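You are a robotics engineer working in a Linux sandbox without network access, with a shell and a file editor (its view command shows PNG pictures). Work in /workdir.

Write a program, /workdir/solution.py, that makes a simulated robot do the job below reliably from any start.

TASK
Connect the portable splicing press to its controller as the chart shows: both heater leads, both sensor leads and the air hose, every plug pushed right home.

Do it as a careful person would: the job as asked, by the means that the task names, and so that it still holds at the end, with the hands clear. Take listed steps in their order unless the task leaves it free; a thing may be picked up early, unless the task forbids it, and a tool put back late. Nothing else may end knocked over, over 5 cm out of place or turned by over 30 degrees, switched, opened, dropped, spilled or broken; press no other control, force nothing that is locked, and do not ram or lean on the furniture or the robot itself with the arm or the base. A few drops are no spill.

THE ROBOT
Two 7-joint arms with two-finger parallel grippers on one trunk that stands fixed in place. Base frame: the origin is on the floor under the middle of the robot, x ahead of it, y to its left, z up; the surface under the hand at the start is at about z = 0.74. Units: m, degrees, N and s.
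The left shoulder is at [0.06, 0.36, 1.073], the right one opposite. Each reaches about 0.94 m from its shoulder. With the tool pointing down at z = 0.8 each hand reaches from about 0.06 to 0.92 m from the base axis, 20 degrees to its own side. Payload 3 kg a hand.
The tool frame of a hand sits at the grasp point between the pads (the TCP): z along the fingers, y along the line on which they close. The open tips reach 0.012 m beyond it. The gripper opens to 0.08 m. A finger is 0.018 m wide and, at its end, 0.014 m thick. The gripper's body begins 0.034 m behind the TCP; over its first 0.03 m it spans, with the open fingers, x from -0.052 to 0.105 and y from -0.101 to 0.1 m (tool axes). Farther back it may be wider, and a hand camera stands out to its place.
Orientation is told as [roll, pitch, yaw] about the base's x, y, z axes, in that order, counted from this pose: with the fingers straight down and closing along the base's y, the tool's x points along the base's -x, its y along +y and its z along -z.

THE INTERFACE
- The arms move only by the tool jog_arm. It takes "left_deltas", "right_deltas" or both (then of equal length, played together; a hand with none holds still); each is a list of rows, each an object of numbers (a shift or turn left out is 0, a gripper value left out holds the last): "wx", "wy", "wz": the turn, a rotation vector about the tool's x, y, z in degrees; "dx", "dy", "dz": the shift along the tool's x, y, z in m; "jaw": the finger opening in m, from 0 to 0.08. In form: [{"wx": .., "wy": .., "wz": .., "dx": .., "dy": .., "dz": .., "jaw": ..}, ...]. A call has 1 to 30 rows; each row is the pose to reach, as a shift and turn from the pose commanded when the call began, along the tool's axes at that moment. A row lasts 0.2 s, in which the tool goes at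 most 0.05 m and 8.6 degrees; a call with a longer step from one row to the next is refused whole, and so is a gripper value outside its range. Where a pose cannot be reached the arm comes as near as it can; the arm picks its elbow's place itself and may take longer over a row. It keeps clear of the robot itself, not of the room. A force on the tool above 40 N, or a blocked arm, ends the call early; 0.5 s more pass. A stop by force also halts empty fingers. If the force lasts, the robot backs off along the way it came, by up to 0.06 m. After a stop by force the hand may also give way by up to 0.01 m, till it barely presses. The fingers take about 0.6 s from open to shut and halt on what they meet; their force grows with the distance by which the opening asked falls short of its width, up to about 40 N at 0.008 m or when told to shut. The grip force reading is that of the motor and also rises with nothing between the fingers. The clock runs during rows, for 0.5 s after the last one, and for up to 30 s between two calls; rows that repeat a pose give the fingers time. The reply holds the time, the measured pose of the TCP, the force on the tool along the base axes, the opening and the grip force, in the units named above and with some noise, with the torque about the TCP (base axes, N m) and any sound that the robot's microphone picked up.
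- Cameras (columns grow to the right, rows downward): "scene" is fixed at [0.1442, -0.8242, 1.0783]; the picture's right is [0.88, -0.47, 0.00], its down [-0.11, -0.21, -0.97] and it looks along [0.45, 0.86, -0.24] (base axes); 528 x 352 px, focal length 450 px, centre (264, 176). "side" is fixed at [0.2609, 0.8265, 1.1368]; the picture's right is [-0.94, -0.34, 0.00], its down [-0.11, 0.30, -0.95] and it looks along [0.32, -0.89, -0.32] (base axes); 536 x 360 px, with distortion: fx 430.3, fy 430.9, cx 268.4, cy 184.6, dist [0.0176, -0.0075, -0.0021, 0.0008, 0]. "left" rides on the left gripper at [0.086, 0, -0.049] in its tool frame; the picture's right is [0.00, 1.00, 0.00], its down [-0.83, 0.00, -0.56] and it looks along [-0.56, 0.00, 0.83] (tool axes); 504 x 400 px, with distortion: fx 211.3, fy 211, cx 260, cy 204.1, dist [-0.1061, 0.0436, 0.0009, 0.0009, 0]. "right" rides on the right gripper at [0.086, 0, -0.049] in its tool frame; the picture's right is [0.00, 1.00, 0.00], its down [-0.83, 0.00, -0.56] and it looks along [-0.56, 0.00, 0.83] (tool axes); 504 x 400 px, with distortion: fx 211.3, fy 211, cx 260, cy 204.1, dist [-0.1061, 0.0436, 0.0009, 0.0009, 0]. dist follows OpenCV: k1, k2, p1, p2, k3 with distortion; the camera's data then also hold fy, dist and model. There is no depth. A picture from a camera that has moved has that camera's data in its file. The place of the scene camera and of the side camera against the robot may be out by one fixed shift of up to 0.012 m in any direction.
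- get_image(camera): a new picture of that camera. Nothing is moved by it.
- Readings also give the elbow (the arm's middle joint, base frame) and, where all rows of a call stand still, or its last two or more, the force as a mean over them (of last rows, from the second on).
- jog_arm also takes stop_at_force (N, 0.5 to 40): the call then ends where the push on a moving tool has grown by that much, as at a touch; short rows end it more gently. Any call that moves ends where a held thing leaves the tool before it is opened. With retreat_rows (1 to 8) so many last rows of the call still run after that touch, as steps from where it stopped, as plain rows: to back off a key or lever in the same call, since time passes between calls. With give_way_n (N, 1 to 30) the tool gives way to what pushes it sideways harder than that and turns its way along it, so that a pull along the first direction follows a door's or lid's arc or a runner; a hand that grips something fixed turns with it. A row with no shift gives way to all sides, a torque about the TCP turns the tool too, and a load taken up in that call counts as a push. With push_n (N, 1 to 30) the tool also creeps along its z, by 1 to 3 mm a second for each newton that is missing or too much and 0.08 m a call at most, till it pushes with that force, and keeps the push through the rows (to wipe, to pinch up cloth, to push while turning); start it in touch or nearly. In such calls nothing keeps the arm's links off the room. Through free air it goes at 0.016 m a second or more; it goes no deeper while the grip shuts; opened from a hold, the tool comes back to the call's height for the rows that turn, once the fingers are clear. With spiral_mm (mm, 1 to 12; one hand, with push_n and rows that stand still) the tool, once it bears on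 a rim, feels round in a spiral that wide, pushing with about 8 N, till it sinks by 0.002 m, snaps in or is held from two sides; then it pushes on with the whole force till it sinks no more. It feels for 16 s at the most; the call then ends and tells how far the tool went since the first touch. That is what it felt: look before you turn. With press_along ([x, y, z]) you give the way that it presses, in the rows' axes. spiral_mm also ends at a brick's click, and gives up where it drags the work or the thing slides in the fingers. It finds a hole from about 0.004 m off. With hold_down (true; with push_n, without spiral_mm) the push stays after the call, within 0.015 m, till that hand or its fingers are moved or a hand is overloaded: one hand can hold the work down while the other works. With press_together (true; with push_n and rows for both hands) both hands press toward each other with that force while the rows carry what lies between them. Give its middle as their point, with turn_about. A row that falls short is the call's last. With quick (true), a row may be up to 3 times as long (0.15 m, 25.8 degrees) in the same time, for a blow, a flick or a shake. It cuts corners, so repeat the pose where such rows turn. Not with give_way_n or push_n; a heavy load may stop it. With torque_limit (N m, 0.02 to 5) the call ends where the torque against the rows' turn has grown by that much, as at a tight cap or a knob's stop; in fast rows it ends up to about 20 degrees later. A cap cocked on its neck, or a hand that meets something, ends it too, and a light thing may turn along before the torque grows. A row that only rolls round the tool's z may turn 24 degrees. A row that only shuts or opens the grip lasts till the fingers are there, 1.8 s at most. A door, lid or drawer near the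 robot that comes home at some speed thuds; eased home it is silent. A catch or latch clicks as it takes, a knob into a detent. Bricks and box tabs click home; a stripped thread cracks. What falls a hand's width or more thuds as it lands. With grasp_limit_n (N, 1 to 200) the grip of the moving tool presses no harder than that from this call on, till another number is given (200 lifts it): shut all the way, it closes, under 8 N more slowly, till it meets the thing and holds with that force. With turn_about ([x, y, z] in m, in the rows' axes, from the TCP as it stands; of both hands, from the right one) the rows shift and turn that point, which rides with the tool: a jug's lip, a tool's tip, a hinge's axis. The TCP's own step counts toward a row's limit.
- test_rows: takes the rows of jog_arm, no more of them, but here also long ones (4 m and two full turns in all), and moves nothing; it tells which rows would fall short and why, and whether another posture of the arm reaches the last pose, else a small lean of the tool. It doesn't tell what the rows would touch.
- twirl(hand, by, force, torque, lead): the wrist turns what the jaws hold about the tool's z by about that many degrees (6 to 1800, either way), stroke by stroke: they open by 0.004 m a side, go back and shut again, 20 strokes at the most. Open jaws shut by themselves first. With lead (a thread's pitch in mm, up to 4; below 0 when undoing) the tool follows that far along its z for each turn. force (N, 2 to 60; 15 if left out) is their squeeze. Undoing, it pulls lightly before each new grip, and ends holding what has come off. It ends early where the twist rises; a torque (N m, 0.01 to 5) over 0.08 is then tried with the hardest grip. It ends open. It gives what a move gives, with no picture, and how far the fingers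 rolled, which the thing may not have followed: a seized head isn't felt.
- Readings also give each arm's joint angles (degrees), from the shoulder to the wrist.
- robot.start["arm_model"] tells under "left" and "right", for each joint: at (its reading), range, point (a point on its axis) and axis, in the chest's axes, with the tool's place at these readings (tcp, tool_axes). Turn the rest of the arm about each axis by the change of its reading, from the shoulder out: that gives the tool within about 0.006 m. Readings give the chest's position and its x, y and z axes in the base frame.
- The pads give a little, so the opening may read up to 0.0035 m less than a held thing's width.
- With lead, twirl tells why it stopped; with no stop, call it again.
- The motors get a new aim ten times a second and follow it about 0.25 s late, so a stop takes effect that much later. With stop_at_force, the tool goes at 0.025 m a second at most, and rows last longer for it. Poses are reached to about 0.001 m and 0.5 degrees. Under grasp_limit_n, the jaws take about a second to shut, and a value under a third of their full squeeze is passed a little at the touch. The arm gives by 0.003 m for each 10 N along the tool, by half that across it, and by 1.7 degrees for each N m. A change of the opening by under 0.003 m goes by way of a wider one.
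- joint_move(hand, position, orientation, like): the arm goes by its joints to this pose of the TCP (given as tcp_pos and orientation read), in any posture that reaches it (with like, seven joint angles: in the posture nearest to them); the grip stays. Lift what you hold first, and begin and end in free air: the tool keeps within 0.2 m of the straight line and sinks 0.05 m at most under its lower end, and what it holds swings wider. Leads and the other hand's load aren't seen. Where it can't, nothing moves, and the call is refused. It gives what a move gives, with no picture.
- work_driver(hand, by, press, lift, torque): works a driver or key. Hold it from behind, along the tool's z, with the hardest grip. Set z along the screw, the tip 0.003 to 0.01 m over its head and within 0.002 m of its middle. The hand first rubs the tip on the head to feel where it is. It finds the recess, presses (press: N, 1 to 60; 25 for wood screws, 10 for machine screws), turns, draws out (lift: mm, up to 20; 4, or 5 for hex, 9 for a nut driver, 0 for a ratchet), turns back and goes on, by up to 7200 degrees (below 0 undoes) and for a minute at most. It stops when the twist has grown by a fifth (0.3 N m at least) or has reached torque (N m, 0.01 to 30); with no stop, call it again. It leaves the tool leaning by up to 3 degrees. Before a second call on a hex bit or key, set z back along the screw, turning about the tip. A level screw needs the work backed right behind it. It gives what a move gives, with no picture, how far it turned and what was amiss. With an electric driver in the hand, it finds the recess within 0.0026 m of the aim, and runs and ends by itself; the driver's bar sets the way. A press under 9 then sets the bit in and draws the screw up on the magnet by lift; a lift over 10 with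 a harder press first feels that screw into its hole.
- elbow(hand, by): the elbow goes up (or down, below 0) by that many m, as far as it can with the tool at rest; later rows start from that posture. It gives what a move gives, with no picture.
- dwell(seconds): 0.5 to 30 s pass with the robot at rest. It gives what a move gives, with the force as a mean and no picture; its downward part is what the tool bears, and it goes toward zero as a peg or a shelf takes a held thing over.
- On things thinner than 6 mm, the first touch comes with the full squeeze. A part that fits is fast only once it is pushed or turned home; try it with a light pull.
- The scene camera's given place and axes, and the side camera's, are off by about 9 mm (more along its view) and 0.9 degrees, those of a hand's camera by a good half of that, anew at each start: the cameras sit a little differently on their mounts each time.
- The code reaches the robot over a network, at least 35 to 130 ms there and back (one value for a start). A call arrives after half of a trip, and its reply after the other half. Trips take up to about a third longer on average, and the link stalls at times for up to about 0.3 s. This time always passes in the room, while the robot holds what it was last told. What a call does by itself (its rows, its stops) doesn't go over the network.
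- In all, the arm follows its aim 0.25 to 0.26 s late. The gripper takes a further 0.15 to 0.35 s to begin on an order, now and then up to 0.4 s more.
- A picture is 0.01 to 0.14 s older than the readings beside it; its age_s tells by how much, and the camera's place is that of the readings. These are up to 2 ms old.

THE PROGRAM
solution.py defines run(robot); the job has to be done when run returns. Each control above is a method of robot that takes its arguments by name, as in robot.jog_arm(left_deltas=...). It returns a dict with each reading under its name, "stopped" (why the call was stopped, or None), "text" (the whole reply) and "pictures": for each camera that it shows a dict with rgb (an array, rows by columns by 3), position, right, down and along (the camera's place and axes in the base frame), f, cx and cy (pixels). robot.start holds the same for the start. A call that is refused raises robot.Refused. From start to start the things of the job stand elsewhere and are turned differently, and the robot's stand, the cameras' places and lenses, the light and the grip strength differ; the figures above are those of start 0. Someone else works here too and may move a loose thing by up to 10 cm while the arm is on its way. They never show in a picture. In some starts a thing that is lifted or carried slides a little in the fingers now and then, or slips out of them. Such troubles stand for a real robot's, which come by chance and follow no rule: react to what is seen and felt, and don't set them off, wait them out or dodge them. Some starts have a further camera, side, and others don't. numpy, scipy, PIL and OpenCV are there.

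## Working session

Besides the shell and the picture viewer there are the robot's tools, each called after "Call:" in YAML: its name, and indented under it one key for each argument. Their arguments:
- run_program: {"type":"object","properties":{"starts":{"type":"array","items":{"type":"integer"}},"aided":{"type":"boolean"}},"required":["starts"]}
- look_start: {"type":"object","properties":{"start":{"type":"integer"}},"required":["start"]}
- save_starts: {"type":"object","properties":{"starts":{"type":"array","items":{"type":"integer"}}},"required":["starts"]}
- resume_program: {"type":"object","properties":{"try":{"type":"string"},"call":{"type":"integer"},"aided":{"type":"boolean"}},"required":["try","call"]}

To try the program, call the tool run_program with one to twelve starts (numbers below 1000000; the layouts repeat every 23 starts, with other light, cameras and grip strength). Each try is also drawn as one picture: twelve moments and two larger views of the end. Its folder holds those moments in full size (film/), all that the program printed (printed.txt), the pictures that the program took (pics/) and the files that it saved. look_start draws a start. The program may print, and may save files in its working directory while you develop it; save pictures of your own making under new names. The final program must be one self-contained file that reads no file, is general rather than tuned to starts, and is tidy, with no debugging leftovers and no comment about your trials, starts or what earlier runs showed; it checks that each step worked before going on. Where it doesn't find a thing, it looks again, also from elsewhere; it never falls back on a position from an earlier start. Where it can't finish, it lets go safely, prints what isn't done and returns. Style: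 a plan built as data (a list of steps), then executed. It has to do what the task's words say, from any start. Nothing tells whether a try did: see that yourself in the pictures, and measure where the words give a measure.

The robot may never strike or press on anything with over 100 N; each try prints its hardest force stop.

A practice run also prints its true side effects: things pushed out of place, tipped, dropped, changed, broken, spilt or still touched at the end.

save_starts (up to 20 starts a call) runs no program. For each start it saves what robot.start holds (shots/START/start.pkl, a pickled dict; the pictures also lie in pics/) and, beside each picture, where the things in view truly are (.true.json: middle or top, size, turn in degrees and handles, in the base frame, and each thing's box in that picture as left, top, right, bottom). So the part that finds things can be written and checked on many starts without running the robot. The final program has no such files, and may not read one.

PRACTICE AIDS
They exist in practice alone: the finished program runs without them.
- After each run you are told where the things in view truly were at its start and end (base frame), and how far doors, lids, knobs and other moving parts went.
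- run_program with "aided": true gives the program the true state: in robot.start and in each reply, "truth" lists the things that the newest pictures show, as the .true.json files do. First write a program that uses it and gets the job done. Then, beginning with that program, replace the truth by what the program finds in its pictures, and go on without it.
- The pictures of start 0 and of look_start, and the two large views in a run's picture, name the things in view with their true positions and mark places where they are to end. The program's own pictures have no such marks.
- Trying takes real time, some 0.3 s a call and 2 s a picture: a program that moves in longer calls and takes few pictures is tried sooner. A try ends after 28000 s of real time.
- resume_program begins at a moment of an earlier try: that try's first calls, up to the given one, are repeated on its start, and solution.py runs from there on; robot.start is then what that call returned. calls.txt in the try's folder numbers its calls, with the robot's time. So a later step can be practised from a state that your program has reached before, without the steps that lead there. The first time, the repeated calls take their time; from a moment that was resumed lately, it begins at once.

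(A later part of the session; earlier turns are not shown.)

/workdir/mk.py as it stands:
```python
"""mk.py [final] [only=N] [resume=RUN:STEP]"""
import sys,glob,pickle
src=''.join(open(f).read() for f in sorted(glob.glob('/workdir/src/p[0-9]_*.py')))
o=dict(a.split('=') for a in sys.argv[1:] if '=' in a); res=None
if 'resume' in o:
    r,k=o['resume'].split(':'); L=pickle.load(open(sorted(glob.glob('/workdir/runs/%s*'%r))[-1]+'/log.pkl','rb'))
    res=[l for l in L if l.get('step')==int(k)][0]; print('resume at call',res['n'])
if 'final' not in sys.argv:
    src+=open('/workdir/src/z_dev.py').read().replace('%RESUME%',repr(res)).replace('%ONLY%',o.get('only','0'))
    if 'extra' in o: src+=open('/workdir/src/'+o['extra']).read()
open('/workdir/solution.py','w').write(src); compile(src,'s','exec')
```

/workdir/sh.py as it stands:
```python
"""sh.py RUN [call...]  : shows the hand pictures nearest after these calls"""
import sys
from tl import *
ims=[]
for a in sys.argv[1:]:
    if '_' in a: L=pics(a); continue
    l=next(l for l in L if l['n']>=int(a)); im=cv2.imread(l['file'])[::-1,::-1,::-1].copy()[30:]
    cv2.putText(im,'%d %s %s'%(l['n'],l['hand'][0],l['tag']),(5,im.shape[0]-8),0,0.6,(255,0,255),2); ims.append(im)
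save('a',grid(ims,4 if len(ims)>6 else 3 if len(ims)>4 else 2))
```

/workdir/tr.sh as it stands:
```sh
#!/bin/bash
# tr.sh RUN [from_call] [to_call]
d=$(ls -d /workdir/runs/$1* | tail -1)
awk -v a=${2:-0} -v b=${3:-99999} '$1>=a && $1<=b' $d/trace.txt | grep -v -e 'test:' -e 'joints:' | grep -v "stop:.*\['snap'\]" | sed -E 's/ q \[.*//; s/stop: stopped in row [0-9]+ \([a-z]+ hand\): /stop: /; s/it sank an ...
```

Call:
run_program:
  starts: [118,115,124,117,141,130,131,127,136,138,147,164]
  aided: true

```text
start 118: the program ran to its end; ended at 1076 s after 568 calls; force stops 0; side effects: none; picture: runs/031_start118/film.png
truly, at the start (base frame, m): red heater lead middle [0.609, 0.083, 0.744]; red heater plug middle [0.653, 0.376, 0.75], turned -9.0 degrees; red heater plug middle [0.564, -0.21, 0.75], turned 171.0 degrees; black heater lead middle [0.539, 0.078, 0.744]; black heater plug middle [0.578, 0.371, 0.75], turned -8.0 degrees; black heater plug middle [0.502, -0.217, 0.75], turned 173.0 degrees; blue air hose middle [0.755, -0.105, 0.744]; blue air plug middle [0.69, 0.181, 0.748], turned -167.0 degrees; blue air plug middle [0.82, -0.391, 0.748], turned -167.0 degrees; green sensor lead middle [0.466, 0.024, 0.743]; green sensor plug middle [0.495, 0.316, 0.747], turned -6.0 degrees; green sensor plug middle [0.436, -0.268, 0.747], turned 174.0 degrees; yellow sensor lead middle [0.505, -0.113, 0.745]; yellow sensor plug middle [0.659, 0.112, 0.747], turned 124.0 degrees; yellow sensor plug middle [0.437, -0.393, 0.747], turned -12.0 degrees; portable splicing press middle [0.788, 0.172, 0.824], turned -92.0 degrees
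truly, at the end (base frame, m): red heater lead middle [0.634, 0.125, 0.804]; red heater plug middle [0.716, 0.28, 0.839], turned -84.0 degrees; red heater plug middle [0.713, -0.044, 0.818], turned 144.0 degrees; black heater lead middle [0.647, 0.076, 0.81]; black heater plug middle [0.715, 0.23, 0.785], turned -86.0 degrees; black heater plug middle [0.718, -0.096, 0.818], turned 173.0 degrees; blue air hose middle [0.672, 0.024, 0.854]; blue air plug middle [0.715, 0.175, 0.879], turned -86.0 degrees; blue air plug middle [0.723, -0.147, 0.815], turned 111.0 degrees; green sensor lead middle [0.661, -0.035, 0.811]; green sensor plug middle [0.713, 0.12, 0.84], turned -85.0 degrees; green sensor plug middle [0.727, -0.199, 0.815], turned 159.0 degrees; yellow sensor lead middle [0.646, -0.069, 0.793]; yellow sensor plug middle [0.711, 0.07, 0.785], turned -93.0 degrees; yellow sensor plug middle [0.732, -0.251, 0.815], turned 168.0 degrees
seated 10 pops 0 fast True real 1839

start 115: the program ran to its end; ended at 940 s after 453 calls; force stops 0; side effects: none; picture: runs/031_start115/film.png
truly, at the start (base frame, m): red heater lead middle [0.647, 0.095, 0.749]; red heater plug middle [0.655, 0.388, 0.75], turned 7.0 degrees; red heater plug middle [0.579, -0.192, 0.75], turned 163.0 degrees; black heater lead middle [0.499, 0.056, 0.745]; black heater plug middle [0.488, 0.353, 0.75], turned 2.0 degrees; black heater plug middle [0.508, -0.24, 0.75], turned -173.0 degrees; blue air hose middle [0.618, -0.013, 0.744]; blue air plug middle [0.602, 0.276, 0.748], turned -8.0 degrees; blue air plug middle [0.633, -0.302, 0.748], turned -6.0 degrees; green sensor lead middle [0.501, -0.137, 0.743]; green sensor plug middle [0.445, 0.151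, 0.747], turned 11.0 degrees; green sensor plug middle [0.557, -0.425, 0.747], turned -169.0 degrees; yellow sensor lead middle [0.588, -0.138, 0.743]; yellow sensor plug middle [0.536, 0.151, 0.747], turned 10.0 degrees; yellow sensor plug middle [0.638, -0.427, 0.747], turned -170.0 degrees; portable splicing press middle [0.74, 0.147, 0.824], turned -100.0 degrees
truly, at the end (base frame, m): red heater lead middle [0.627, 0.092, 0.815]; red heater plug middle [0.684, 0.263, 0.84], turned -99.0 degrees; red heater plug middle [0.714, -0.091, 0.818], turned 127.0 degrees; black heater lead middle [0.638, 0.038, 0.834]; black heater plug middle [0.675, 0.214, 0.785], turned -98.0 degrees; black heater plug middle [0.716, -0.143, 0.818], turned 156.0 degrees; blue air hose middle [0.634, -0.003, 0.845]; blue air plug middle [0.668, 0.159, 0.879], turned 67.0 degrees; blue air plug middle [0.717, -0.195, 0.815], turned 137.0 degrees; green sensor lead middle [0.618, -0.063, 0.802]; green sensor plug middle [0.659, 0.105, 0.84], turned 65.0 degrees; green sensor plug middle [0.717, -0.247, 0.815], turned 166.0 degrees; yellow sensor lead middle [0.638, -0.119, 0.801]; yellow sensor plug middle [0.65, 0.056, 0.785], turned -101.0 degrees; yellow sensor plug middle [0.719, -0.299, 0.815], turned -165.0 degrees
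seated 10 pops 0 fast True real 1679

start 124: the program ran to its end; ended at 890 s after 409 calls; force stops 0; side effects: none; picture: runs/031_start124/film.png
truly, at the start (base frame, m): red heater lead middle [0.671, 0.007, 0.744]; red heater plug middle [0.651, 0.303, 0.75], turned 4.0 degrees; red heater plug middle [0.691, -0.289, 0.75], turned -176.0 degrees; black heater lead middle [0.588, 0.019, 0.744]; black heater plug middle [0.56, 0.314, 0.75], turned 6.0 degrees; black heater plug middle [0.615, -0.276, 0.75], turned -175.0 degrees; blue air hose middle [0.742, -0.001, 0.744]; blue air plug middle [0.725, 0.292, 0.748], turned -177.0 degrees; blue air plug middle [0.759, -0.294, 0.748], turned -177.0 degrees; green sensor lead middle [0.558, -0.148, 0.743]; green sensor plug middle [0.541, 0.144, 0.747], turned 9.0 degrees; green sensor plug middle [0.556, -0.442, 0.747], turned 179.0 degrees; yellow sensor lead middle [0.649, -0.077, 0.743]; yellow sensor plug middle [0.62, 0.215, 0.747], turned 6.0 degrees; yellow sensor plug middle [0.676, -0.369, 0.747], turned -175.0 degrees; press controller middle [0.873, -0.231, 0.806], turned -98.0 degrees
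truly, at the end (base frame, m): red heater lead middle [0.728, 0.029, 0.818]; red heater plug middle [0.745, 0.208, 0.839], turned -79.0 degrees; red heater plug middle [0.865, -0.125, 0.818], turned 173.0 degrees; black heater lead middle [0.744, -0.016, 0.85]; black heater plug middle [0.745, 0.158, 0.785], turned -89.0 degrees; black heater plug middle [0.858, -0.176, 0.818], turned 160.0 degrees; blue air hose middle [0.752, -0.051, 0.837]; blue air plug middle [0.746, 0.103, 0.879], turned -85.0 degrees; blue air plug middle [0.851, -0.228, 0.815], turned 92.0 degrees; green sensor lead middle [0.752, -0.105, 0.803]; green sensor plug middle [0.745, 0.048, 0.84], turned -89.0 degrees; green sensor plug middle [0.844, -0.279, 0.815], turned 129.0 degrees; yellow sensor lead middle [0.737, -0.156, 0.791]; yellow sensor plug middle [0.744, -0.001, 0.785], turned -108.0 degrees; yellow sensor plug middle [0.836, -0.331, 0.815], turned 157.0 degrees
seated 10 pops 0 fast True real 1633

start 117: the program ran to its end; ended at 1112 s after 947 calls; force stops 0; side effects: none; picture: runs/031_start117/film.png
truly, at the start (base frame, m): red heater lead middle [0.553, 0.171, 0.745]; red heater plug middle [0.568, 0.467, 0.75], turned 175.0 degrees; red heater plug middle [0.545, -0.125, 0.75], turned -3.0 degrees; black heater lead middle [0.442, 0.111, 0.745]; black heater plug middle [0.447, 0.408, 0.75], turned -1.0 degrees; black heater plug middle [0.419, -0.184, 0.75], turned 174.0 degrees; blue air hose middle [0.579, 0.097, 0.745]; blue air plug middle [0.577, 0.391, 0.748], turned -180.0 degrees; blue air plug middle [0.579, -0.197, 0.748], turned -8.0 degrees; green sensor lead middle [0.422, -0.018, 0.743]; green sensor plug middle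 [0.383, 0.273, 0.747], turned 8.0 degrees; green sensor plug middle [0.461, -0.308, 0.747], turned -177.0 degrees; yellow sensor lead middle [0.581, -0.061, 0.745]; yellow sensor plug middle [0.638, 0.142, 0.763], turned 65.0 degrees; yellow sensor plug middle [0.616, -0.348, 0.747], turned 6.0 degrees; portable splicing press middle [0.71, 0.277, 0.824], turned -89.0 degrees
truly, at the end (base frame, m): red heater lead middle [0.546, 0.171, 0.745]; red heater plug middle [0.566, 0.467, 0.75], turned 175.0 degrees; red heater plug middle [0.543, -0.126, 0.75], turned 2.0 degrees; black heater lead middle [0.442, 0.111, 0.745]; black heater plug middle [0.447, 0.408, 0.75], turned -1.0 degrees; black heater plug middle [0.419, -0.184, 0.75], turned 174.0 degrees; blue air hose middle [0.579, 0.097, 0.745]; blue air plug middle [0.575, 0.391, 0.748], turned 180.0 degrees; blue air plug middle [0.577, -0.197, 0.748], turned -30.0 degrees; green sensor lead middle [0.422, -0.018, 0.743]; green sensor plug middle [0.383, 0.273, 0.747], turned 8.0 degrees; green sensor plug middle [0.461, -0.308, 0.747], turned -177.0 degrees; yellow sensor lead middle [0.575, -0.064, 0.744]; yellow sensor plug middle [0.637, 0.14, 0.762], turned 69.0 degrees; yellow sensor plug middle [0.614, -0.348, 0.747], turned 7.0 degrees; portable splicing press middle [0.71, 0.277, 0.824], turned -89.0 degrees
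FAILED 4 the yellow plug would not go into the press
seated 0 pops 0 fast True real 1542

start 141: the program ran to its end; ended at 864 s after 455 calls; force stops 1, the hardest at 40 N; side effects: none; picture: runs/031_start141/film.png
truly, at the start (base frame, m): red heater lead middle [0.609, 0.083, 0.744]; red heater plug middle [0.653, 0.376, 0.75], turned -9.0 degrees; red heater plug middle [0.564, -0.21, 0.75], turned 171.0 degrees; black heater lead middle [0.539, 0.078, 0.744]; black heater plug middle [0.578, 0.371, 0.75], turned -8.0 degrees; black heater plug middle [0.502, -0.217, 0.75], turned 173.0 degrees; blue air hose middle [0.755, -0.105, 0.744]; blue air plug middle [0.69, 0.181, 0.748], turned -167.0 degrees; blue air plug middle [0.82, -0.391, 0.748], turned -167.0 degrees; green sensor lead middle [0.466, 0.024, 0.743]; green sensor plug middle [0.495, 0.316, 0.747], turned -6.0 degrees; green sensor plug middle [0.436, -0.268, 0.747], turned 174.0 degrees; yellow sensor lead middle [0.505, -0.113, 0.745]; yellow sensor plug middle [0.659, 0.112, 0.747], turned 124.0 degrees; yellow sensor plug middle [0.437, -0.393, 0.747], turned -12.0 degrees; portable splicing press middle [0.788, 0.172, 0.824], turned -92.0 degrees
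truly, at the end (base frame, m): red heater lead middle [0.609, 0.082, 0.744]; red heater plug middle [0.653, 0.376, 0.75], turned -8.0 degrees; red heater plug middle [0.565, -0.211, 0.75], turned 171.0 degrees; black heater lead middle [0.528, 0.103, 0.753]; black heater plug middle [0.714, 0.23, 0.785], turned -98.0 degrees; black heater plug middle [0.511, -0.163, 0.75], turned -175.0 degrees; blue air hose middle [0.668, -0.137, 0.745]; blue air plug middle [0.531, 0.081, 0.749], turned -67.0 degrees; blue air plug middle [0.592, -0.367, 0.748], turned 133.0 degrees; green sensor lead middle [0.524, 0.003, 0.765]; green sensor plug middle [0.713, 0.12, 0.839], turned -69.0 degrees; green sensor plug middle [0.436, -0.255, 0.747], turned 168.0 degrees; yellow sensor lead middle [0.522, -0.09, 0.749]; yellow sensor plug middle [0.711, 0.07, 0.785], turned -87.0 degrees; yellow sensor plug middle [0.441, -0.36, 0.747], turned 170.0 degrees; portable splicing press middle [0.788, 0.172, 0.824], turned -92.0 degrees
FAILED 10 the blue plug would not go into the press
seated 3 pops 0 fast True real 1451

start 130: the program ran to its end; ended at 921 s after 456 calls; force stops 0; side effects: none; picture: runs/031_start130/film.png
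truly, at the start (base frame, m): red heater lead middle [0.583, 0.105, 0.744]; red heater plug middle [0.592, 0.402, 0.75], turned -2.0 degrees; red heater plug middle [0.574, -0.191, 0.75], turned 178.0 degrees; black heater lead middle [0.505, 0.117, 0.745]; black heater plug middle [0.515, 0.413, 0.75], turned 179.0 degrees; black heater plug middle [0.512, -0.18, 0.75], turned 3.0 degrees; blue air hose middle [0.676, -0.037, 0.744]; blue air plug middle [0.614, 0.25, 0.748], turned -168.0 degrees; blue air plug middle [0.736, -0.324, 0.75], turned 75.0 degrees; green sensor lead middle [0.532, -0.069, 0.743]; green sensor plug middle [0.519, 0.222, 0.747], turned -6.0 degrees; green sensor plug middle [0.548, -0.36, 0.747], turned -177.0 degrees; yellow sensor lead middle [0.54, 0.024, 0.744]; yellow sensor plug middle [0.539, 0.316, 0.747], turned -178.0 degrees; yellow sensor plug middle [0.53, -0.267, 0.747], turned -3.0 degrees; press controller middle [0.748, -0.136, 0.806], turned -94.0 degrees
truly, at the end (base frame, m): red heater lead middle [0.629, 0.142, 0.814]; red heater plug middle [0.677, 0.322, 0.84], turned -83.0 degrees; red heater plug middle [0.735, -0.029, 0.818], turned 167.0 degrees; black heater lead middle [0.649, 0.093, 0.841]; black heater plug middle [0.679, 0.273, 0.785], turned -84.0 degrees; black heater plug middle [0.731, -0.082, 0.818], turned -166.0 degrees; blue air hose middle [0.648, 0.062, 0.832]; blue air plug middle [0.684, 0.218, 0.88], turned 92.0 degrees; blue air plug middle [0.727, -0.134, 0.815], turned 157.0 degrees; green sensor lead middle [0.655, 0.001, 0.806]; green sensor plug middle [0.687, 0.163, 0.84], turned 81.0 degrees; green sensor plug middle [0.723, -0.186, 0.815], turned 145.0 degrees; yellow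 sensor lead middle [0.636, -0.047, 0.794]; yellow sensor plug middle [0.689, 0.113, 0.785], turned -90.0 degrees; yellow sensor plug middle [0.719, -0.238, 0.815], turned 164.0 degrees
seated 10 pops 0 fast True real 1773

start 131: the program ran to its end; ended at 1419 s after 649 calls; force stops 0; side effects: none; picture: runs/031_start131/film.png
truly, at the start (base frame, m): red heater lead middle [0.617, 0.055, 0.747]; red heater plug middle [0.627, 0.351, 0.75], turned -2.0 degrees; red heater plug middle [0.569, -0.235, 0.75], turned 162.0 degrees; black heater lead middle [0.595, -0.074, 0.745]; black heater plug middle [0.546, 0.219, 0.75], turned -171.0 degrees; black heater plug middle [0.64, -0.367, 0.75], turned 6.0 degrees; blue air hose middle [0.73, -0.123, 0.744]; blue air plug middle [0.669, 0.165, 0.748], turned -168.0 degrees; blue air plug middle [0.791, -0.41, 0.748], turned -168.0 degrees; green sensor lead middle [0.481, 0.039, 0.743]; green sensor plug middle [0.48, 0.332, 0.747], turned 0.0 degrees; green sensor plug middle [0.482, -0.255, 0.747], turned -180.0 degrees; yellow sensor lead middle [0.589, -0.074, 0.743]; yellow sensor plug middle [0.584, 0.219, 0.747], turned 1.0 degrees; yellow sensor plug middle [0.593, -0.368, 0.747], turned -179.0 degrees; press controller middle [0.817, -0.128, 0.806], turned -99.0 degrees
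truly, at the end (base frame, m): red heater lead middle [0.701, 0.121, 0.801]; red heater plug middle [0.722, 0.283, 0.84], turned -71.0 degrees; red heater plug middle [0.812, -0.022, 0.818], turned 164.0 degrees; black heater lead middle [0.678, 0.056, 0.796]; black heater plug middle [0.731, 0.234, 0.785], turned 99.0 degrees; black heater plug middle [0.804, -0.073, 0.818], turned -169.0 degrees; blue air hose middle [0.735, -0.026, 0.85]; blue air plug middle [0.747, 0.181, 0.88], turned 109.0 degrees; blue air plug middle [0.797, -0.124, 0.816], turned -96.0 degrees; green sensor lead middle [0.695, -0.03, 0.81]; green sensor plug middle [0.758, 0.127, 0.84], turned 103.0 degrees; green sensor plug middle [0.787, -0.176, 0.815], turned 42.0 degrees; yellow sensor lead middle [0.702, -0.06, 0.794]; yellow sensor plug middle [0.768, 0.079, 0.785], turned -81.0 degrees; yellow sensor plug middle [0.78, -0.227, 0.815], turned 161.0 degrees
seated 10 pops 0 fast True real 2405

start 127: the program ran to its end; ended at 941 s after 440 calls; force stops 0; side effects: none; picture: runs/031_start127/film.png
truly, at the start (base frame, m): red heater lead middle [0.612, 0.122, 0.744]; red heater plug middle [0.616, 0.418, 0.75], turned 179.0 degrees; red heater plug middle [0.607, -0.175, 0.75], turned 179.0 degrees; black heater lead middle [0.446, 0.059, 0.744]; black heater plug middle [0.451, 0.355, 0.75], turned -1.0 degrees; black heater plug middle [0.44, -0.237, 0.75], turned 179.0 degrees; blue air hose middle [0.512, -0.082, 0.745]; blue air plug middle [0.567, 0.207, 0.748], turned 175.0 degrees; blue air plug middle [0.448, -0.369, 0.748], turned -11.0 degrees; green sensor lead middle [0.536, 0.052, 0.744]; green sensor plug middle [0.505, 0.341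, 0.747], turned 3.0 degrees; green sensor plug middle [0.544, -0.238, 0.747], turned -179.0 degrees; yellow sensor lead middle [0.53, -0.032, 0.743]; yellow sensor plug middle [0.478, 0.251, 0.747], turned -169.0 degrees; yellow sensor plug middle [0.583, -0.314, 0.747], turned -1.0 degrees; portable splicing press middle [0.686, 0.168, 0.824], turned -85.0 degrees
truly, at the end (base frame, m): red heater lead middle [0.575, 0.09, 0.82]; red heater plug middle [0.602, 0.266, 0.84], turned -83.0 degrees; red heater plug middle [0.707, -0.061, 0.818], turned 166.0 degrees; black heater lead middle [0.586, 0.043, 0.83]; black heater plug middle [0.606, 0.216, 0.785], turned -84.0 degrees; black heater plug middle [0.71, -0.112, 0.818], turned 169.0 degrees; blue air hose middle [0.601, 0.0, 0.849]; blue air plug middle [0.614, 0.161, 0.88], turned 31.0 degrees; blue air plug middle [0.715, -0.164, 0.815], turned 140.0 degrees; green sensor lead middle [0.618, -0.041, 0.807]; green sensor plug middle [0.618, 0.107, 0.84], turned -79.0 degrees; green sensor plug middle [0.719, -0.216, 0.815], turned 149.0 degrees; yellow sensor lead middle [0.605, -0.087, 0.794]; yellow sensor plug middle [0.623, 0.057, 0.785], turned -86.0 degrees; yellow sensor plug middle [0.723, -0.268, 0.815], turned 173.0 degrees
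seated 10 pops 0 fast True real 1629

start 136: the program ran to its end; ended at 919 s after 467 calls; force stops 0; side effects: none; picture: runs/031_start136/film.png
truly, at the start (base frame, m): red heater lead middle [0.586, 0.12, 0.746]; red heater plug middle [0.578, 0.416, 0.75], turned 1.0 degrees; red heater plug middle [0.585, -0.176, 0.75], turned -179.0 degrees; black heater lead middle [0.496, 0.123, 0.744]; black heater plug middle [0.503, 0.419, 0.75], turned -1.0 degrees; black heater plug middle [0.489, -0.174, 0.75], turned 179.0 degrees; blue air hose middle [0.652, 0.028, 0.744]; blue air plug middle [0.647, 0.322, 0.748], turned -179.0 degrees; blue air plug middle [0.657, -0.265, 0.748], turned -179.0 degrees; green sensor lead middle [0.438, 0.067, 0.743]; green sensor plug middle [0.442, 0.36, 0.747], turned -1.0 degrees; green sensor plug middle [0.434, -0.227, 0.747], turned 179.0 degrees; yellow sensor lead middle [0.586, 0.126, 0.743]; yellow sensor plug middle [0.625, 0.417, 0.747], turned -7.0 degrees; yellow sensor plug middle [0.549, -0.165, 0.747], turned 173.0 degrees; press controller middle [0.743, -0.076, 0.806], turned -87.0 degrees
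truly, at the end (base frame, m): red heater lead middle [0.637, 0.215, 0.831]; red heater plug middle [0.715, 0.376, 0.84], turned -91.0 degrees; red heater plug middle [0.717, 0.027, 0.818], turned 180.0 degrees; black heater lead middle [0.652, 0.161, 0.845]; black heater plug middle [0.705, 0.327, 0.785], turned -98.0 degrees; black heater plug middle [0.719, -0.025, 0.818], turned -171.0 degrees; blue air hose middle [0.65, 0.123, 0.834]; blue air plug middle [0.697, 0.273, 0.88], turned 73.0 degrees; blue air plug middle [0.721, -0.077, 0.815], turned 133.0 degrees; green sensor lead middle [0.643, 0.064, 0.804]; green sensor plug middle [0.686, 0.219, 0.84], turned -58.0 degrees; green sensor plug middle [0.724, -0.129, 0.815], turned 164.0 degrees; yellow sensor lead middle [0.642, 0.015, 0.795]; yellow sensor plug middle [0.675, 0.17, 0.785], turned -101.0 degrees; yellow sensor plug middle [0.726, -0.181, 0.815], turned 143.0 degrees
seated 10 pops 0 fast True real 1588

start 138: the program ran to its end; ended at 924 s after 443 calls; force stops 0; side effects: none; picture: runs/031_start138/film.png
truly, at the start (base frame, m): red heater lead middle [0.647, 0.095, 0.749]; red heater plug middle [0.655, 0.388, 0.75], turned 7.0 degrees; red heater plug middle [0.579, -0.192, 0.75], turned 163.0 degrees; black heater lead middle [0.499, 0.056, 0.745]; black heater plug middle [0.488, 0.353, 0.75], turned 2.0 degrees; black heater plug middle [0.508, -0.24, 0.75], turned -173.0 degrees; blue air hose middle [0.618, -0.013, 0.744]; blue air plug middle [0.602, 0.276, 0.748], turned -8.0 degrees; blue air plug middle [0.633, -0.302, 0.748], turned -6.0 degrees; green sensor lead middle [0.501, -0.137, 0.743]; green sensor plug middle [0.445, 0.151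, 0.747], turned 11.0 degrees; green sensor plug middle [0.557, -0.425, 0.747], turned -169.0 degrees; yellow sensor lead middle [0.588, -0.138, 0.743]; yellow sensor plug middle [0.536, 0.151, 0.747], turned 10.0 degrees; yellow sensor plug middle [0.638, -0.427, 0.747], turned -170.0 degrees; portable splicing press middle [0.74, 0.147, 0.824], turned -100.0 degrees
truly, at the end (base frame, m): red heater lead middle [0.635, 0.093, 0.81]; red heater plug middle [0.684, 0.263, 0.84], turned -97.0 degrees; red heater plug middle [0.714, -0.091, 0.818], turned 130.0 degrees; black heater lead middle [0.632, 0.042, 0.826]; black heater plug middle [0.675, 0.214, 0.785], turned -99.0 degrees; black heater plug middle [0.715, -0.143, 0.818], turned 155.0 degrees; blue air hose middle [0.632, -0.002, 0.836]; blue air plug middle [0.668, 0.159, 0.88], turned 49.0 degrees; blue air plug middle [0.716, -0.195, 0.815], turned 135.0 degrees; green sensor lead middle [0.638, -0.062, 0.807]; green sensor plug middle [0.659, 0.105, 0.84], turned -96.0 degrees; green sensor plug middle [0.718, -0.247, 0.815], turned 140.0 degrees; yellow sensor lead middle [0.627, -0.114, 0.794]; yellow sensor plug middle [0.65, 0.056, 0.785], turned -104.0 degrees; yellow sensor plug middle [0.719, -0.299, 0.815], turned 167.0 degrees
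seated 10 pops 0 fast True real 1594

start 147: the program ran to its end; ended at 1105 s after 542 calls; force stops 0; side effects: none; picture: runs/031_start147/film.png
truly, at the start (base frame, m): red heater lead middle [0.671, 0.007, 0.744]; red heater plug middle [0.651, 0.303, 0.75], turned 4.0 degrees; red heater plug middle [0.691, -0.289, 0.75], turned -176.0 degrees; black heater lead middle [0.588, 0.019, 0.744]; black heater plug middle [0.56, 0.314, 0.75], turned 6.0 degrees; black heater plug middle [0.615, -0.276, 0.75], turned -175.0 degrees; blue air hose middle [0.742, -0.001, 0.744]; blue air plug middle [0.725, 0.292, 0.748], turned -177.0 degrees; blue air plug middle [0.759, -0.294, 0.748], turned -177.0 degrees; green sensor lead middle [0.558, -0.148, 0.743]; green sensor plug middle [0.541, 0.144, 0.747], turned 9.0 degrees; green sensor plug middle [0.556, -0.442, 0.747], turned 179.0 degrees; yellow sensor lead middle [0.649, -0.077, 0.743]; yellow sensor plug middle [0.62, 0.215, 0.747], turned 6.0 degrees; yellow sensor plug middle [0.676, -0.369, 0.747], turned -175.0 degrees; portable splicing press middle [0.819, 0.102, 0.824], turned -91.0 degrees
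truly, at the end (base frame, m): red heater lead middle [0.725, 0.03, 0.817]; red heater plug middle [0.745, 0.208, 0.84], turned -88.0 degrees; red heater plug middle [0.865, -0.125, 0.818], turned 166.0 degrees; black heater lead middle [0.745, -0.02, 0.837]; black heater plug middle [0.744, 0.158, 0.785], turned -88.0 degrees; black heater plug middle [0.857, -0.176, 0.818], turned 167.0 degrees; blue air hose middle [0.749, -0.046, 0.832]; blue air plug middle [0.746, 0.103, 0.88], turned -85.0 degrees; blue air plug middle [0.851, -0.227, 0.815], turned 61.0 degrees; green sensor lead middle [0.745, -0.106, 0.802]; green sensor plug middle [0.745, 0.048, 0.84], turned -89.0 degrees; green sensor plug middle [0.843, -0.279, 0.815], turned 141.0 degrees; yellow sensor lead middle [0.779, -0.133, 0.839]; yellow sensor plug middle [0.744, -0.002, 0.785], turned -93.0 degrees; yellow sensor plug middle [0.836, -0.331, 0.815], turned -23.0 degrees
seated 10 pops 0 fast True real 1841

start 164: the program ran to its end; ended at 1051 s after 527 calls; force stops 0; side effects: none; picture: runs/031_start164/film.png
truly, at the start (base frame, m): red heater lead middle [0.609, 0.083, 0.744]; red heater plug middle [0.653, 0.376, 0.75], turned -9.0 degrees; red heater plug middle [0.564, -0.21, 0.75], turned 171.0 degrees; black heater lead middle [0.539, 0.078, 0.744]; black heater plug middle [0.578, 0.371, 0.75], turned -8.0 degrees; black heater plug middle [0.502, -0.217, 0.75], turned 173.0 degrees; blue air hose middle [0.755, -0.105, 0.744]; blue air plug middle [0.69, 0.181, 0.748], turned -167.0 degrees; blue air plug middle [0.82, -0.391, 0.748], turned -167.0 degrees; green sensor lead middle [0.466, 0.024, 0.743]; green sensor plug middle [0.495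, 0.316, 0.747], turned -6.0 degrees; green sensor plug middle [0.436, -0.268, 0.747], turned 174.0 degrees; yellow sensor lead middle [0.505, -0.113, 0.745]; yellow sensor plug middle [0.659, 0.112, 0.747], turned 124.0 degrees; yellow sensor plug middle [0.437, -0.393, 0.747], turned -12.0 degrees; press controller middle [0.744, -0.146, 0.806], turned -85.0 degrees
truly, at the end (base frame, m): red heater lead middle [0.632, 0.125, 0.807]; red heater plug middle [0.717, 0.28, 0.84], turned -90.0 degrees; red heater plug middle [0.713, -0.044, 0.818], turned 146.0 degrees; black heater lead middle [0.641, 0.076, 0.81]; black heater plug middle [0.715, 0.23, 0.785], turned -87.0 degrees; black heater plug middle [0.717, -0.096, 0.818], turned 171.0 degrees; blue air hose middle [0.666, 0.025, 0.854]; blue air plug middle [0.715, 0.175, 0.88], turned -91.0 degrees; blue air plug middle [0.722, -0.148, 0.815], turned 120.0 degrees; green sensor lead middle [0.634, -0.025, 0.798]; green sensor plug middle [0.713, 0.12, 0.84], turned 78.0 degrees; green sensor plug middle [0.727, -0.2, 0.815], turned -162.0 degrees; yellow sensor lead middle [0.646, -0.064, 0.797]; yellow sensor plug middle [0.711, 0.07, 0.785], turned -92.0 degrees; yellow sensor plug middle [0.731, -0.251, 0.815], turned 179.0 degrees
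seated 10 pops 0 fast True real 1765
```

```bash
cd /workdir && python ts.py 031 520; for d in runs/031_*; do echo $d $(cat $d/printed.txt | tail -2 | cut -c1-150) $(tail -1 $d/calls.txt); done
```

```text
115 Py Pg Pk |114:Pb Lb Fb |167:Pr Lr Fr |224:Cr !short Rb Sr Fr Ck |319:Cb Rb Fb Cg |392:Cy Ly Fy
117 |28:Py AIR Ly !met AIR Ly AIR Ly AIR Ly AIR Ly AIR Ly AIR Ly !met AIR Ly AIR Ly !met AIR Ly AIR Ly AIR Ly AIR Ly AIR Ly AIR Ly FAILED
118 HOOK Rb HOOK Rb HOOK Lb HOOK Lb Py Pg Pk |243:Pb Lb Fb Pr |328:Cr !short Sr Fr Ck |407:Cb Lb Fb |466:Cg Sg Fg |524:Cy !met SLIP !met !short Fy
124 Py Pg Pk |111:Pb Lb Fb Pr Cr |221:Ck Rb Rb Fk |288:Cb Lb Fb Cg Cy
127 |26:Py Lb Fy Pg Pk Pb |169:Pr Lr Fr Cr |256:Ck Sk Fk Cb |341:Cg Sg Sg Fg Cy
130 HOOK Lb |72:Py Rb Sy Fy Pg |163:Pk Lb Fk |219:Pb Nb Fb Pr |297:Cr !short Fr Ck Cb Cg Cy
131 HOOK Lb |77:Py Ny !miss AIR- Ny !met Sy Fy |169:Pg Sg Fg Pk Pb Pr |303:Cr Sr Fr |350:Ck Cb !down Cb Fk |427:Cb Cb !down AIR- Lb !met !met SLIP Fb |510:Cg !met SLIP !met SLIP AIR- Cg? !miss AIR- Sg Fg Cy
136 Py Pg |86:Pk Lb Fk |136:Pb !short Sb Sb Fb Pr |233:Cr !short Sr Rb Fr Ck |331:Cb Lb Fb Cg Cy
138 Py Pg Pk |105:Pb Lb Fb |154:Pr Lr Fr |206:Cr Rb Sr Fr Ck |301:Cb Rb Fb Cg |378:Cy Ly Fy
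141 HOOK Rb HOOK Lb 40N@68 HOOK Lb !met Py Pg Pk |232:Pb Nb !met AIR Lb !met Lb !met Lb !met AIR- Lb !met Lb !met Fb !met !met AIR- Fb !miss Fb !met x !lay_down FAILED
147 Py Pg Pk |113:Pb Lb Fb Pr |193:Cr Sr Fr |240:Ck !room !lost !room !room Fk |332:Cb !room AIR- !room Rb Rb Lb Fb Cg |482:Cy Ly Fy
164 HOOK Rb HOOK Lb HOOK Lb Py Pg Pk |218:Pb Lb Fb Pr |297:Cr !short Sr Fr Ck |379:Cb Lb Fb |434:Cg Sg Fg Cy
runs/031_start115 seated 10 pops 0 fast True real 1679 453 939.6 s jog_arm
runs/031_start117 FAILED 4 the yellow plug would not go into the press seated 0 pops 0 fast True real 1542 947 1111.8 s jog_arm
runs/031_start118 seated 10 pops 0 fast True real 1839 568 1076.4 s jog_arm
runs/031_start124 seated 10 pops 0 fast True real 1633 409 890.3 s jog_arm
runs/031_start127 seated 10 pops 0 fast True real 1629 440 940.9 s jog_arm
runs/031_start130 seated 10 pops 0 fast True real 1773 456 920.6 s jog_arm
runs/031_start131 seated 10 pops 0 fast True real 2405 649 1418.9 s jog_arm
runs/031_start136 seated 10 pops 0 fast True real 1588 467 919.2 s jog_arm
runs/031_start138 seated 10 pops 0 fast True real 1594 443 923.5 s jog_arm
runs/031_start141 FAILED 10 the blue plug would not go into the press seated 3 pops 0 fast True real 1451 455 863.7 s jog_arm
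runs/031_start147 seated 10 pops 0 fast True real 1841 542 1104.9 s jog_arm
runs/031_start164 seated 10 pops 0 fast True real 1765 527 1050.8 s jog_arm
```

```bash
cd /workdir; ./tr.sh 031_start141 26 300 | grep -v -E "lifted|mouth|lined" | head -60; echo; ./tr.sh 031_start117 26 260 | head -30; python sh.py 031_start141 60 82 118 232 031_start117 28 40 44 48
```

```text
36 grip blue [0.69,0.179] 103 RAKE r8.0 t4 face -2 skew 75 lean 30 jaw 0 cost 5.3 [(90,0)]
42 stop: touch [] [0.6987,0.1747,0.7698] [0.2,0.1,-0.2]
44 raked [0.659,0.176,0.81]
46 caught press blue
57 grip blue [0.66,0.173] 115 r8.0 t2 face -35 skew 30 lean 30 jaw 46 cost 2.8 [(90,0)]
63 picked firm=False w 14.7 [12.9,0.1,2.8]
67 stop: touch [] [0.7595,-0.1455,0.8645] [0.0,-0.8,1.0]
68 stop: the force on the tool passed its limit at 40 N (the readings are from after the [] [0.7595,-0.144,0.861] [-0.6,-0.2,-0.8]
68 tipped right [-1.0,-0.0,-1.0] [0.013,0.002,-0.003]
71 pinned False [0.444,0.044,0.78]
82 caught controller blue
99 grip blue [0.813,-0.341] -72 PITCH 4 z0 r8.0 t2 face 93 skew -15 lean 18 jaw 35 cost 2.3 [(95,1)]
106 picked firm=False w 14.9 [13.2,0.0,2.8]
107 stop: touch [] [0.7047,-0.4213,0.7818] [0.7,1.9,-0.7]
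107 TROUBLE travel the hand met something on its way
110 stop: touch [] [0.7561,-0.1068,0.8637] [0.4,0.4,0.3]
111 tipped left [-16.0,-1.0,6.0] [0.035,-0.001,0.003]
112 stop: touch [] [0.6678,-0.419,0.7794] [2.4,4.7,-0.7]
114 stop: touch [] [0.6683,-0.4194,0.7776] [2.4,5.1,-2.3]
114 pinned True [0.668,-0.419,0.778]
119 stop: touch [] [0.7562,-0.1062,0.864] [-1.1,0.7,0.2]
120 tipped left [-16.0,-1.0,2.0] [0.034,-0.003,0.001]
121 stop: touch [] [0.6326,-0.4018,0.7794] [5.1,5.5,-1.6]
123 stop: touch [] [0.6326,-0.4005,0.7782] [4.9,5.1,-1.7]
123 pinned True [0.633,-0.4,0.778]
128 stop: touch [] [0.7562,-0.106,0.8631] [-0.5,1.3,0.2]
129 tipped left [-17.0,-2.0,4.0] [0.033,-0.0,-0.0]
130 stop: touch [] [0.5895,-0.3548,0.7806] [5.7,1.8,-1.8]
132 stop: touch [] [0.5889,-0.3554,0.7799] [6.6,3.8,-1.8]
132 pinned True [0.589,-0.355,0.78]
133 stop: touch [] [0.589,-0.3556,0.7587] [3.7,0.3,0.3]
150 STEP 4 connect press yellow
160 grip yellow [0.662,0.125] 31 firm r7.0 t2 face 31 skew 0 lean 30 jaw 27 cost 0.0 [(89,0)]
167 picked firm=True w 12.7 [-16.7,-0.3,20.8]
174 insert True [0.2,-0.6,-0.6] w 12.8
176 STEP 6 connect press green
185 grip green [0.495,0.3] 104 firm r7.0 t2 face 94 skew -10 lean 30 jaw 32 cost 0.1 [(90,0)]
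193 picked firm=True w 12.4 [-16.5,-0.2,21.3]
202 insert True [0.2,-0.5,-0.8] w 12.5
204 STEP 8 connect press black
214 grip black [0.577,0.369] 82 firm r10.0 t5 face 82 skew 0 lean 30 jaw 33 cost 0.0 [(90,0)]
221 picked firm=True w 18.6 [-19.1,-0.1,20.9]
230 insert True [0.3,0.1,0.3] w 18.6
232 STEP 10 connect press blue
241 grip blue [0.541,0.052] 163 PITCH -1 z4 r4.5 t9 face -17 skew 0 lean 0 jaw 20 cost 2.8 [(88,4)]
249 picked firm=False w 7.0 [-13.0,-0.1,8.9]
252 stop: touch [] [0.5139,0.0739,0.7877] [4.0,-2.0,-1.8]
252 TROUBLE travel the hand met something on its way
263 ALOFT blue [0.54,0.061] 155 PITCH 0 z10
264 grip blue [0.54,0.061] 155 PITCH 0 z10 r8.0 t18 face -45 skew -20 lean 0 jaw 42 cost 1.3 [(90,6)]
272 picked firm=False w 14.3 [13.9,-0.2,3.7]
275 stop: touch [] [0.5373,0.0597,0.7886] [4.7,-2.2,-2.7]
275 TROUBLE travel the hand met something on its way
290 grip blue [0.543,0.065] 156 PITCH -0 z4 r8.0 t9 face -39 skew -15 lean 0 jaw 35 cost 3.0 [(89,4)]
298 picked firm=False w 14.4 [14.4,0.6,9.3]

28 STEP 4 connect press yellow
47 ALOFT yellow [0.632,0.145] 153 PITCH 41 z15
48 grip yellow [0.632,0.145] 153 PITCH 41 z15 r7.0 t22 face 0 skew 27 lean 40 jaw 40 cost 3.0 [(99,16)]
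54 picked firm=False w 12.6 [9.7,6.6,-0.4]
95 stop: touch [] [0.6256,0.1382,0.7962] [0.3,-2.0,0.6]
95 TROUBLE travel the hand met something on its way
117 ALOFT yellow [0.638,0.14] -12 PITCH 10 z16
118 grip yellow [0.638,0.14] -12 PITCH 10 z16 r7.0 t23 face 0 skew 12 lean 40 jaw 35 cost 1.8 [(100,16)]
126 picked firm=False w 12.1 [-11.6,2.0,21.3]
148 stop: touch [] [0.6292,0.1386,0.7945] [-0.6,-0.8,0.4]
150 laid [0.628,0.136] face -0
171 ALOFT yellow [0.637,0.14] -0 PITCH 19 z16
172 grip yellow [0.637,0.14] -0 PITCH 19 z16 r7.0 t23 face 0 skew 0 lean 40 jaw 29 cost 2.8 [(100,15)]
180 picked firm=False w 12.6 [-10.7,2.4,17.6]
204 laid [0.634,0.145] face 0
225 ALOFT yellow [0.633,0.14] 18 PITCH 83 z22
226 grip yellow [0.633,0.14] 18 PITCH 83 z22 r7.0 t29 face 0 skew -18 lean 40 jaw 30 cost 1.3 [(100,16)]
234 picked firm=False w 12.3 [10.5,1.9,-4.5]
```

View /workdir/v/a.png

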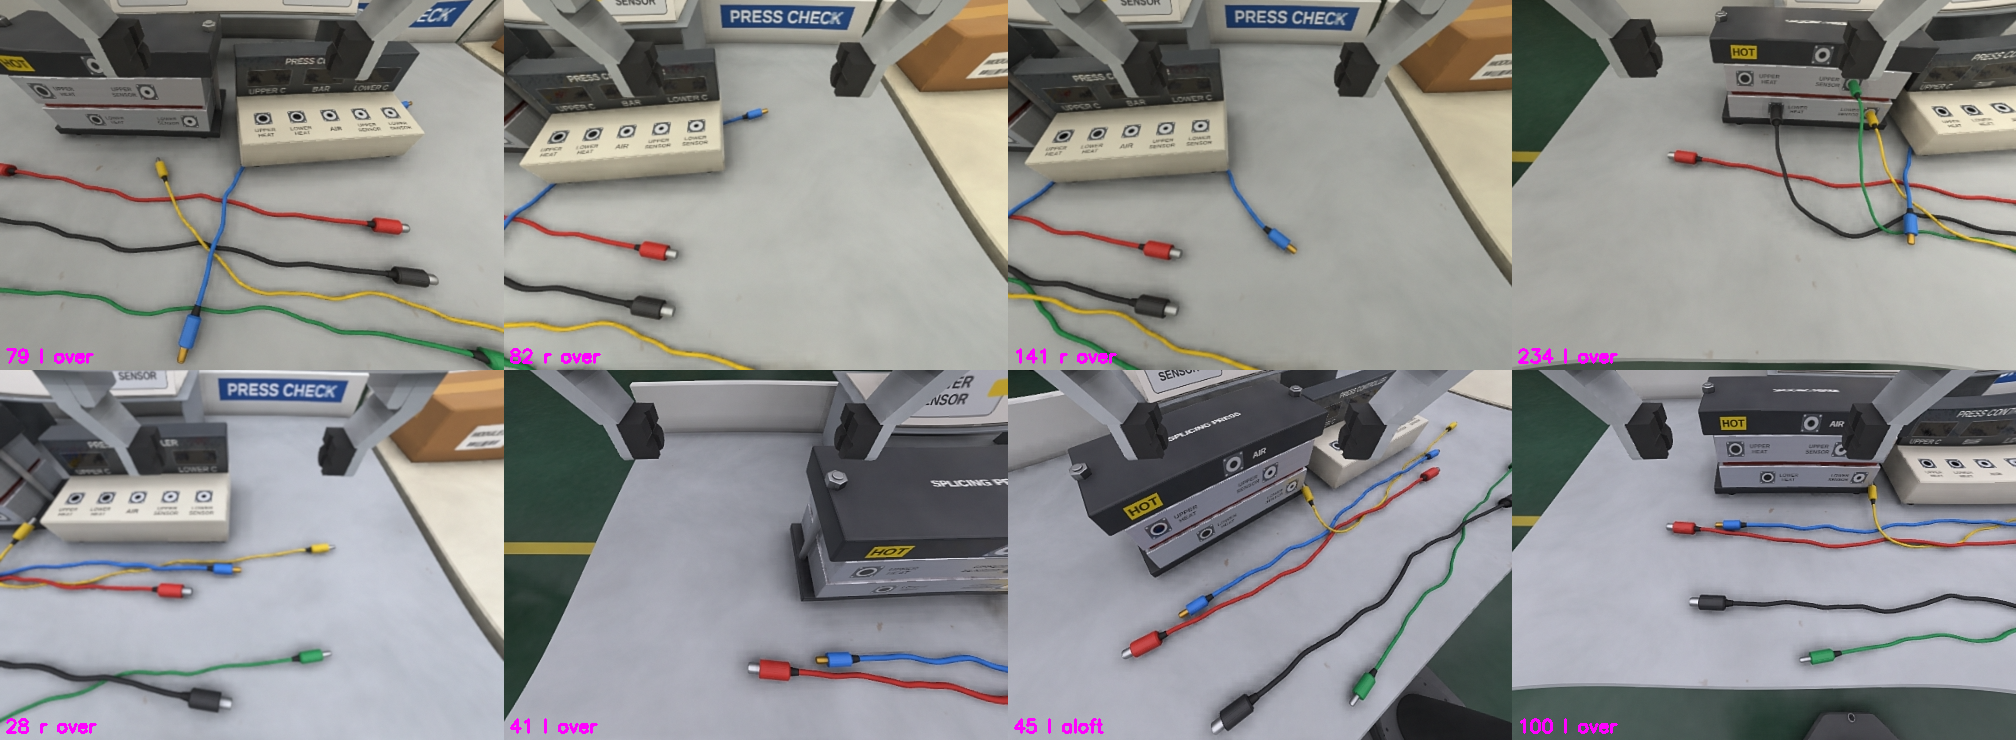

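```bash
cd /workdir && python mk.py final; awk '$1>54 && $1<150' runs/031_start117/trace.txt | grep test: | cut -c1-190 | sed -n '1p;5p;12p;30p;45p'; awk '$1>=64 && $1<=71' runs/031_start141/trace.txt | cut -c1-220; ls runs/031_start141/film; for r in 022_start48 024_start94 023_start94 028_start94; do [ -d runs/$r ] && python ts.py $r 200; done; for s in 118 164; do ./tr.sh 031_start$s 26 175 | grep -E "tipped|pinned|caught|grip|stop" | head -16; done; sed -n 60,72p runs/031_start141/calls.txt | tr '\n' ' '; sed -n 105,133p runs/031_start141/calls.txt | tr '\n' ' '
```

```text
  56   87.4    test: left hand would fall short: row 1, 2 (row 1: joint 2, 7 at its end (1 is at the shoulder); short by 0.071 m and 36.0 degrees; another posture of the a
  64   87.4    test: left hand would fall short: row 1, 2 (row 1: joint 2, 7 at its end (1 is at the shoulder); short by 0.066 m and 35.0 degrees; another posture of the a
  78   87.4    test: left hand would fall short: row 1, 2 (row 1: joint 2, 7 at its end (1 is at the shoulder); short by 0.069 m and 35.0 degrees; another posture of the a
 136  159.9    test: left hand would fall short: row 1, 2 (row 1: joint 2, 7 at its end (1 is at the shoulder); short by 0.058 m and 22.0 degrees; another posture of the a
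  67  108.5    stop: stopped in row 6 (right hand): the force on the tool changed by as much as was asked; the commanded pose now l [] [0.7595, -0.1455, 0.8645] [0.0, -0.8, 1.0]
  68  109.7    stop: stopped in row 4 (right hand): the force on the tool passed its limit at 40 N (the readings are from after the [] [0.7595, -0.144, 0.861] [-0.6, -0.2, -0.8]
  68  109.7   tipped right [-1.0, -0.0, -1.0] [0.013, 0.002, -0.003]
  71  123.9   pinned False [0.444, 0.044, 0.78]
00_0s.png
01_24s.png
02_61s.png
03_97s.png
04_135s.png
05_197s.png
06_249s.png
07_357s.png
08_442s.png
09_552s.png
10_780s.png
11_864s.png
48 |28:Py !lost !lost Cy Cy !miss Cy Cy Fy 40N@276 x !lay_down Fy |312:Pg Fg 40N@329 Pk |366:Pb Lb Lb Fb Pr |468:Cr Rb Fr* Ck Cb Cg Cy
94 |28:Py AIR !room AIR !room Cy Fy Pg Pk |175:Pb Rb Lb Cb !down AIR- Cb Sb Fb Pr |335:Cr Lr Fr Ck |415:Cb Rb Rg Lb Sb Fb |516:Cg Ng Fg |566:Cy Ly Fy
36 grip blue [0.69,0.18] 103 RAKE r8.0 t4 face -2 skew 75 lean 30 jaw 0 cost 5.3 [(90,0)]
42 stop: touch [] [0.6983,0.1759,0.7695] [0.1,-0.3,0.5]
47 caught press blue
58 grip blue [0.687,0.179] 104 RAKE r8.0 t4 face -2 skew 74 lean 30 jaw 0 cost 6.6 [(90,0)]
69 caught press blue
80 grip blue [0.647,0.166] 123 r8.0 t2 face -42 skew 15 lean 30 jaw 35 cost 2.4 [(90,0)]
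91 stop: touch [] [0.7596,-0.1458,0.8658] [-1.3,0.3,-0.2]
92 tipped right [-15.0,-2.0,4.0] [0.034,0.002,0.003]
95 pinned False [0.45,0.045,0.779]
107 caught controller blue
123 grip blue [0.815,-0.368] -78 r8.0 t2 face 87 skew -15 lean 0 jaw 35 cost 2.1 [(90,0)]
135 stop: touch [] [0.7562,-0.1054,0.8628] [-0.2,0.3,0.1]
136 tipped left [-16.0,-2.0,5.0] [0.033,-0.002,0.002]
139 pinned False [0.518,-0.371,0.779]
167 grip yellow [0.651,0.112] 25 firm r7.0 t2 face 25 skew 0 lean 30 jaw 27 cost 0.0 [(90,0)]
36 grip blue [0.69,0.179] 103 RAKE r8.0 t4 face -2 skew 75 lean 30 jaw 0 cost 5.3 [(90,0)]
42 stop: touch [] [0.6989,0.1748,0.7694] [-0.2,0.9,0.2]
46 caught press blue
58 grip blue [0.65,0.167] 120 r8.0 t2 face -45 skew 15 lean 30 jaw 35 cost 2.6 [(90,0)]
70 stop: touch [] [0.7594,-0.1449,0.8648] [-0.6,-0.9,-0.4]
71 tipped right [-15.0,-1.0,4.0] [0.036,0.003,0.002]
74 pinned False [0.447,0.043,0.78]
86 caught controller blue
102 grip blue [0.816,-0.372] -79 r8.0 t2 face 86 skew -15 lean 0 jaw 35 cost 2.1 [(90,0)]
114 stop: touch [] [0.7561,-0.1054,0.8626] [-0.8,0.1,-0.4]
115 tipped left [-15.0,-1.0,5.0] [0.035,-0.002,0.002]
118 pinned False [0.517,-0.372,0.78]
119 stop: touch [] [0.5157,-0.3726,0.7541] [0.7,-0.6,0.1]
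146 grip yellow [0.65,0.113] 29 firm r7.0 t2 face 19 skew -10 lean 30 jaw 32 cost 0.1 [(89,0)]
174 grip green [0.494,0.31] 92 firm r7.0 t2 face 92 skew 0 lean 30 jaw 27 cost 0.0 [(90,0)]
60 94.8 s jog_arm 61 96.5 s jog_arm 62 98.0 s jog_arm 63 99.7 s jog_arm 64 101.2 s jog_arm 65 105.2 s jog_arm 66 106.6 s jog_arm 67 108.5 s jog_arm 68 109.7 s jog_arm 69 120.2 s jog_arm 70 122.0 s jog_arm 71 123.9 s jog_arm 72 125.6 s jog_arm 105 178.1 s jog_arm 106 179.9 s jog_arm 107 186.4 s jog_arm 108 191.5 s jog_arm 109 192.9 s jog_arm 110 195.1 s jog_arm 111 197.3 s jog_arm 112 199.8 s jog_arm 113 202.6 s jog_arm 114 203.9 s jog_arm 115 204.9 s jog_arm 116 206.2 s jog_arm 117 207.8 s jog_arm 118 209.2 s jog_arm 119 211.2 s jog_arm 120 213.4 s jog_arm 121 216.1 s jog_arm 122 218.9 s jog_arm 123 220.1 s jog_arm 124 221.1 s jog_arm 125 222.4 s jog_arm 126 223.8 s jog_arm 127 225.3 s jog_arm 128 227.4 s jog_arm 129 229.6 s jog_arm 130 233.3 s jog_arm 131 236.0 s jog_arm 132 237.2 s jog_arm 133 239.1 s jog_arm 
```

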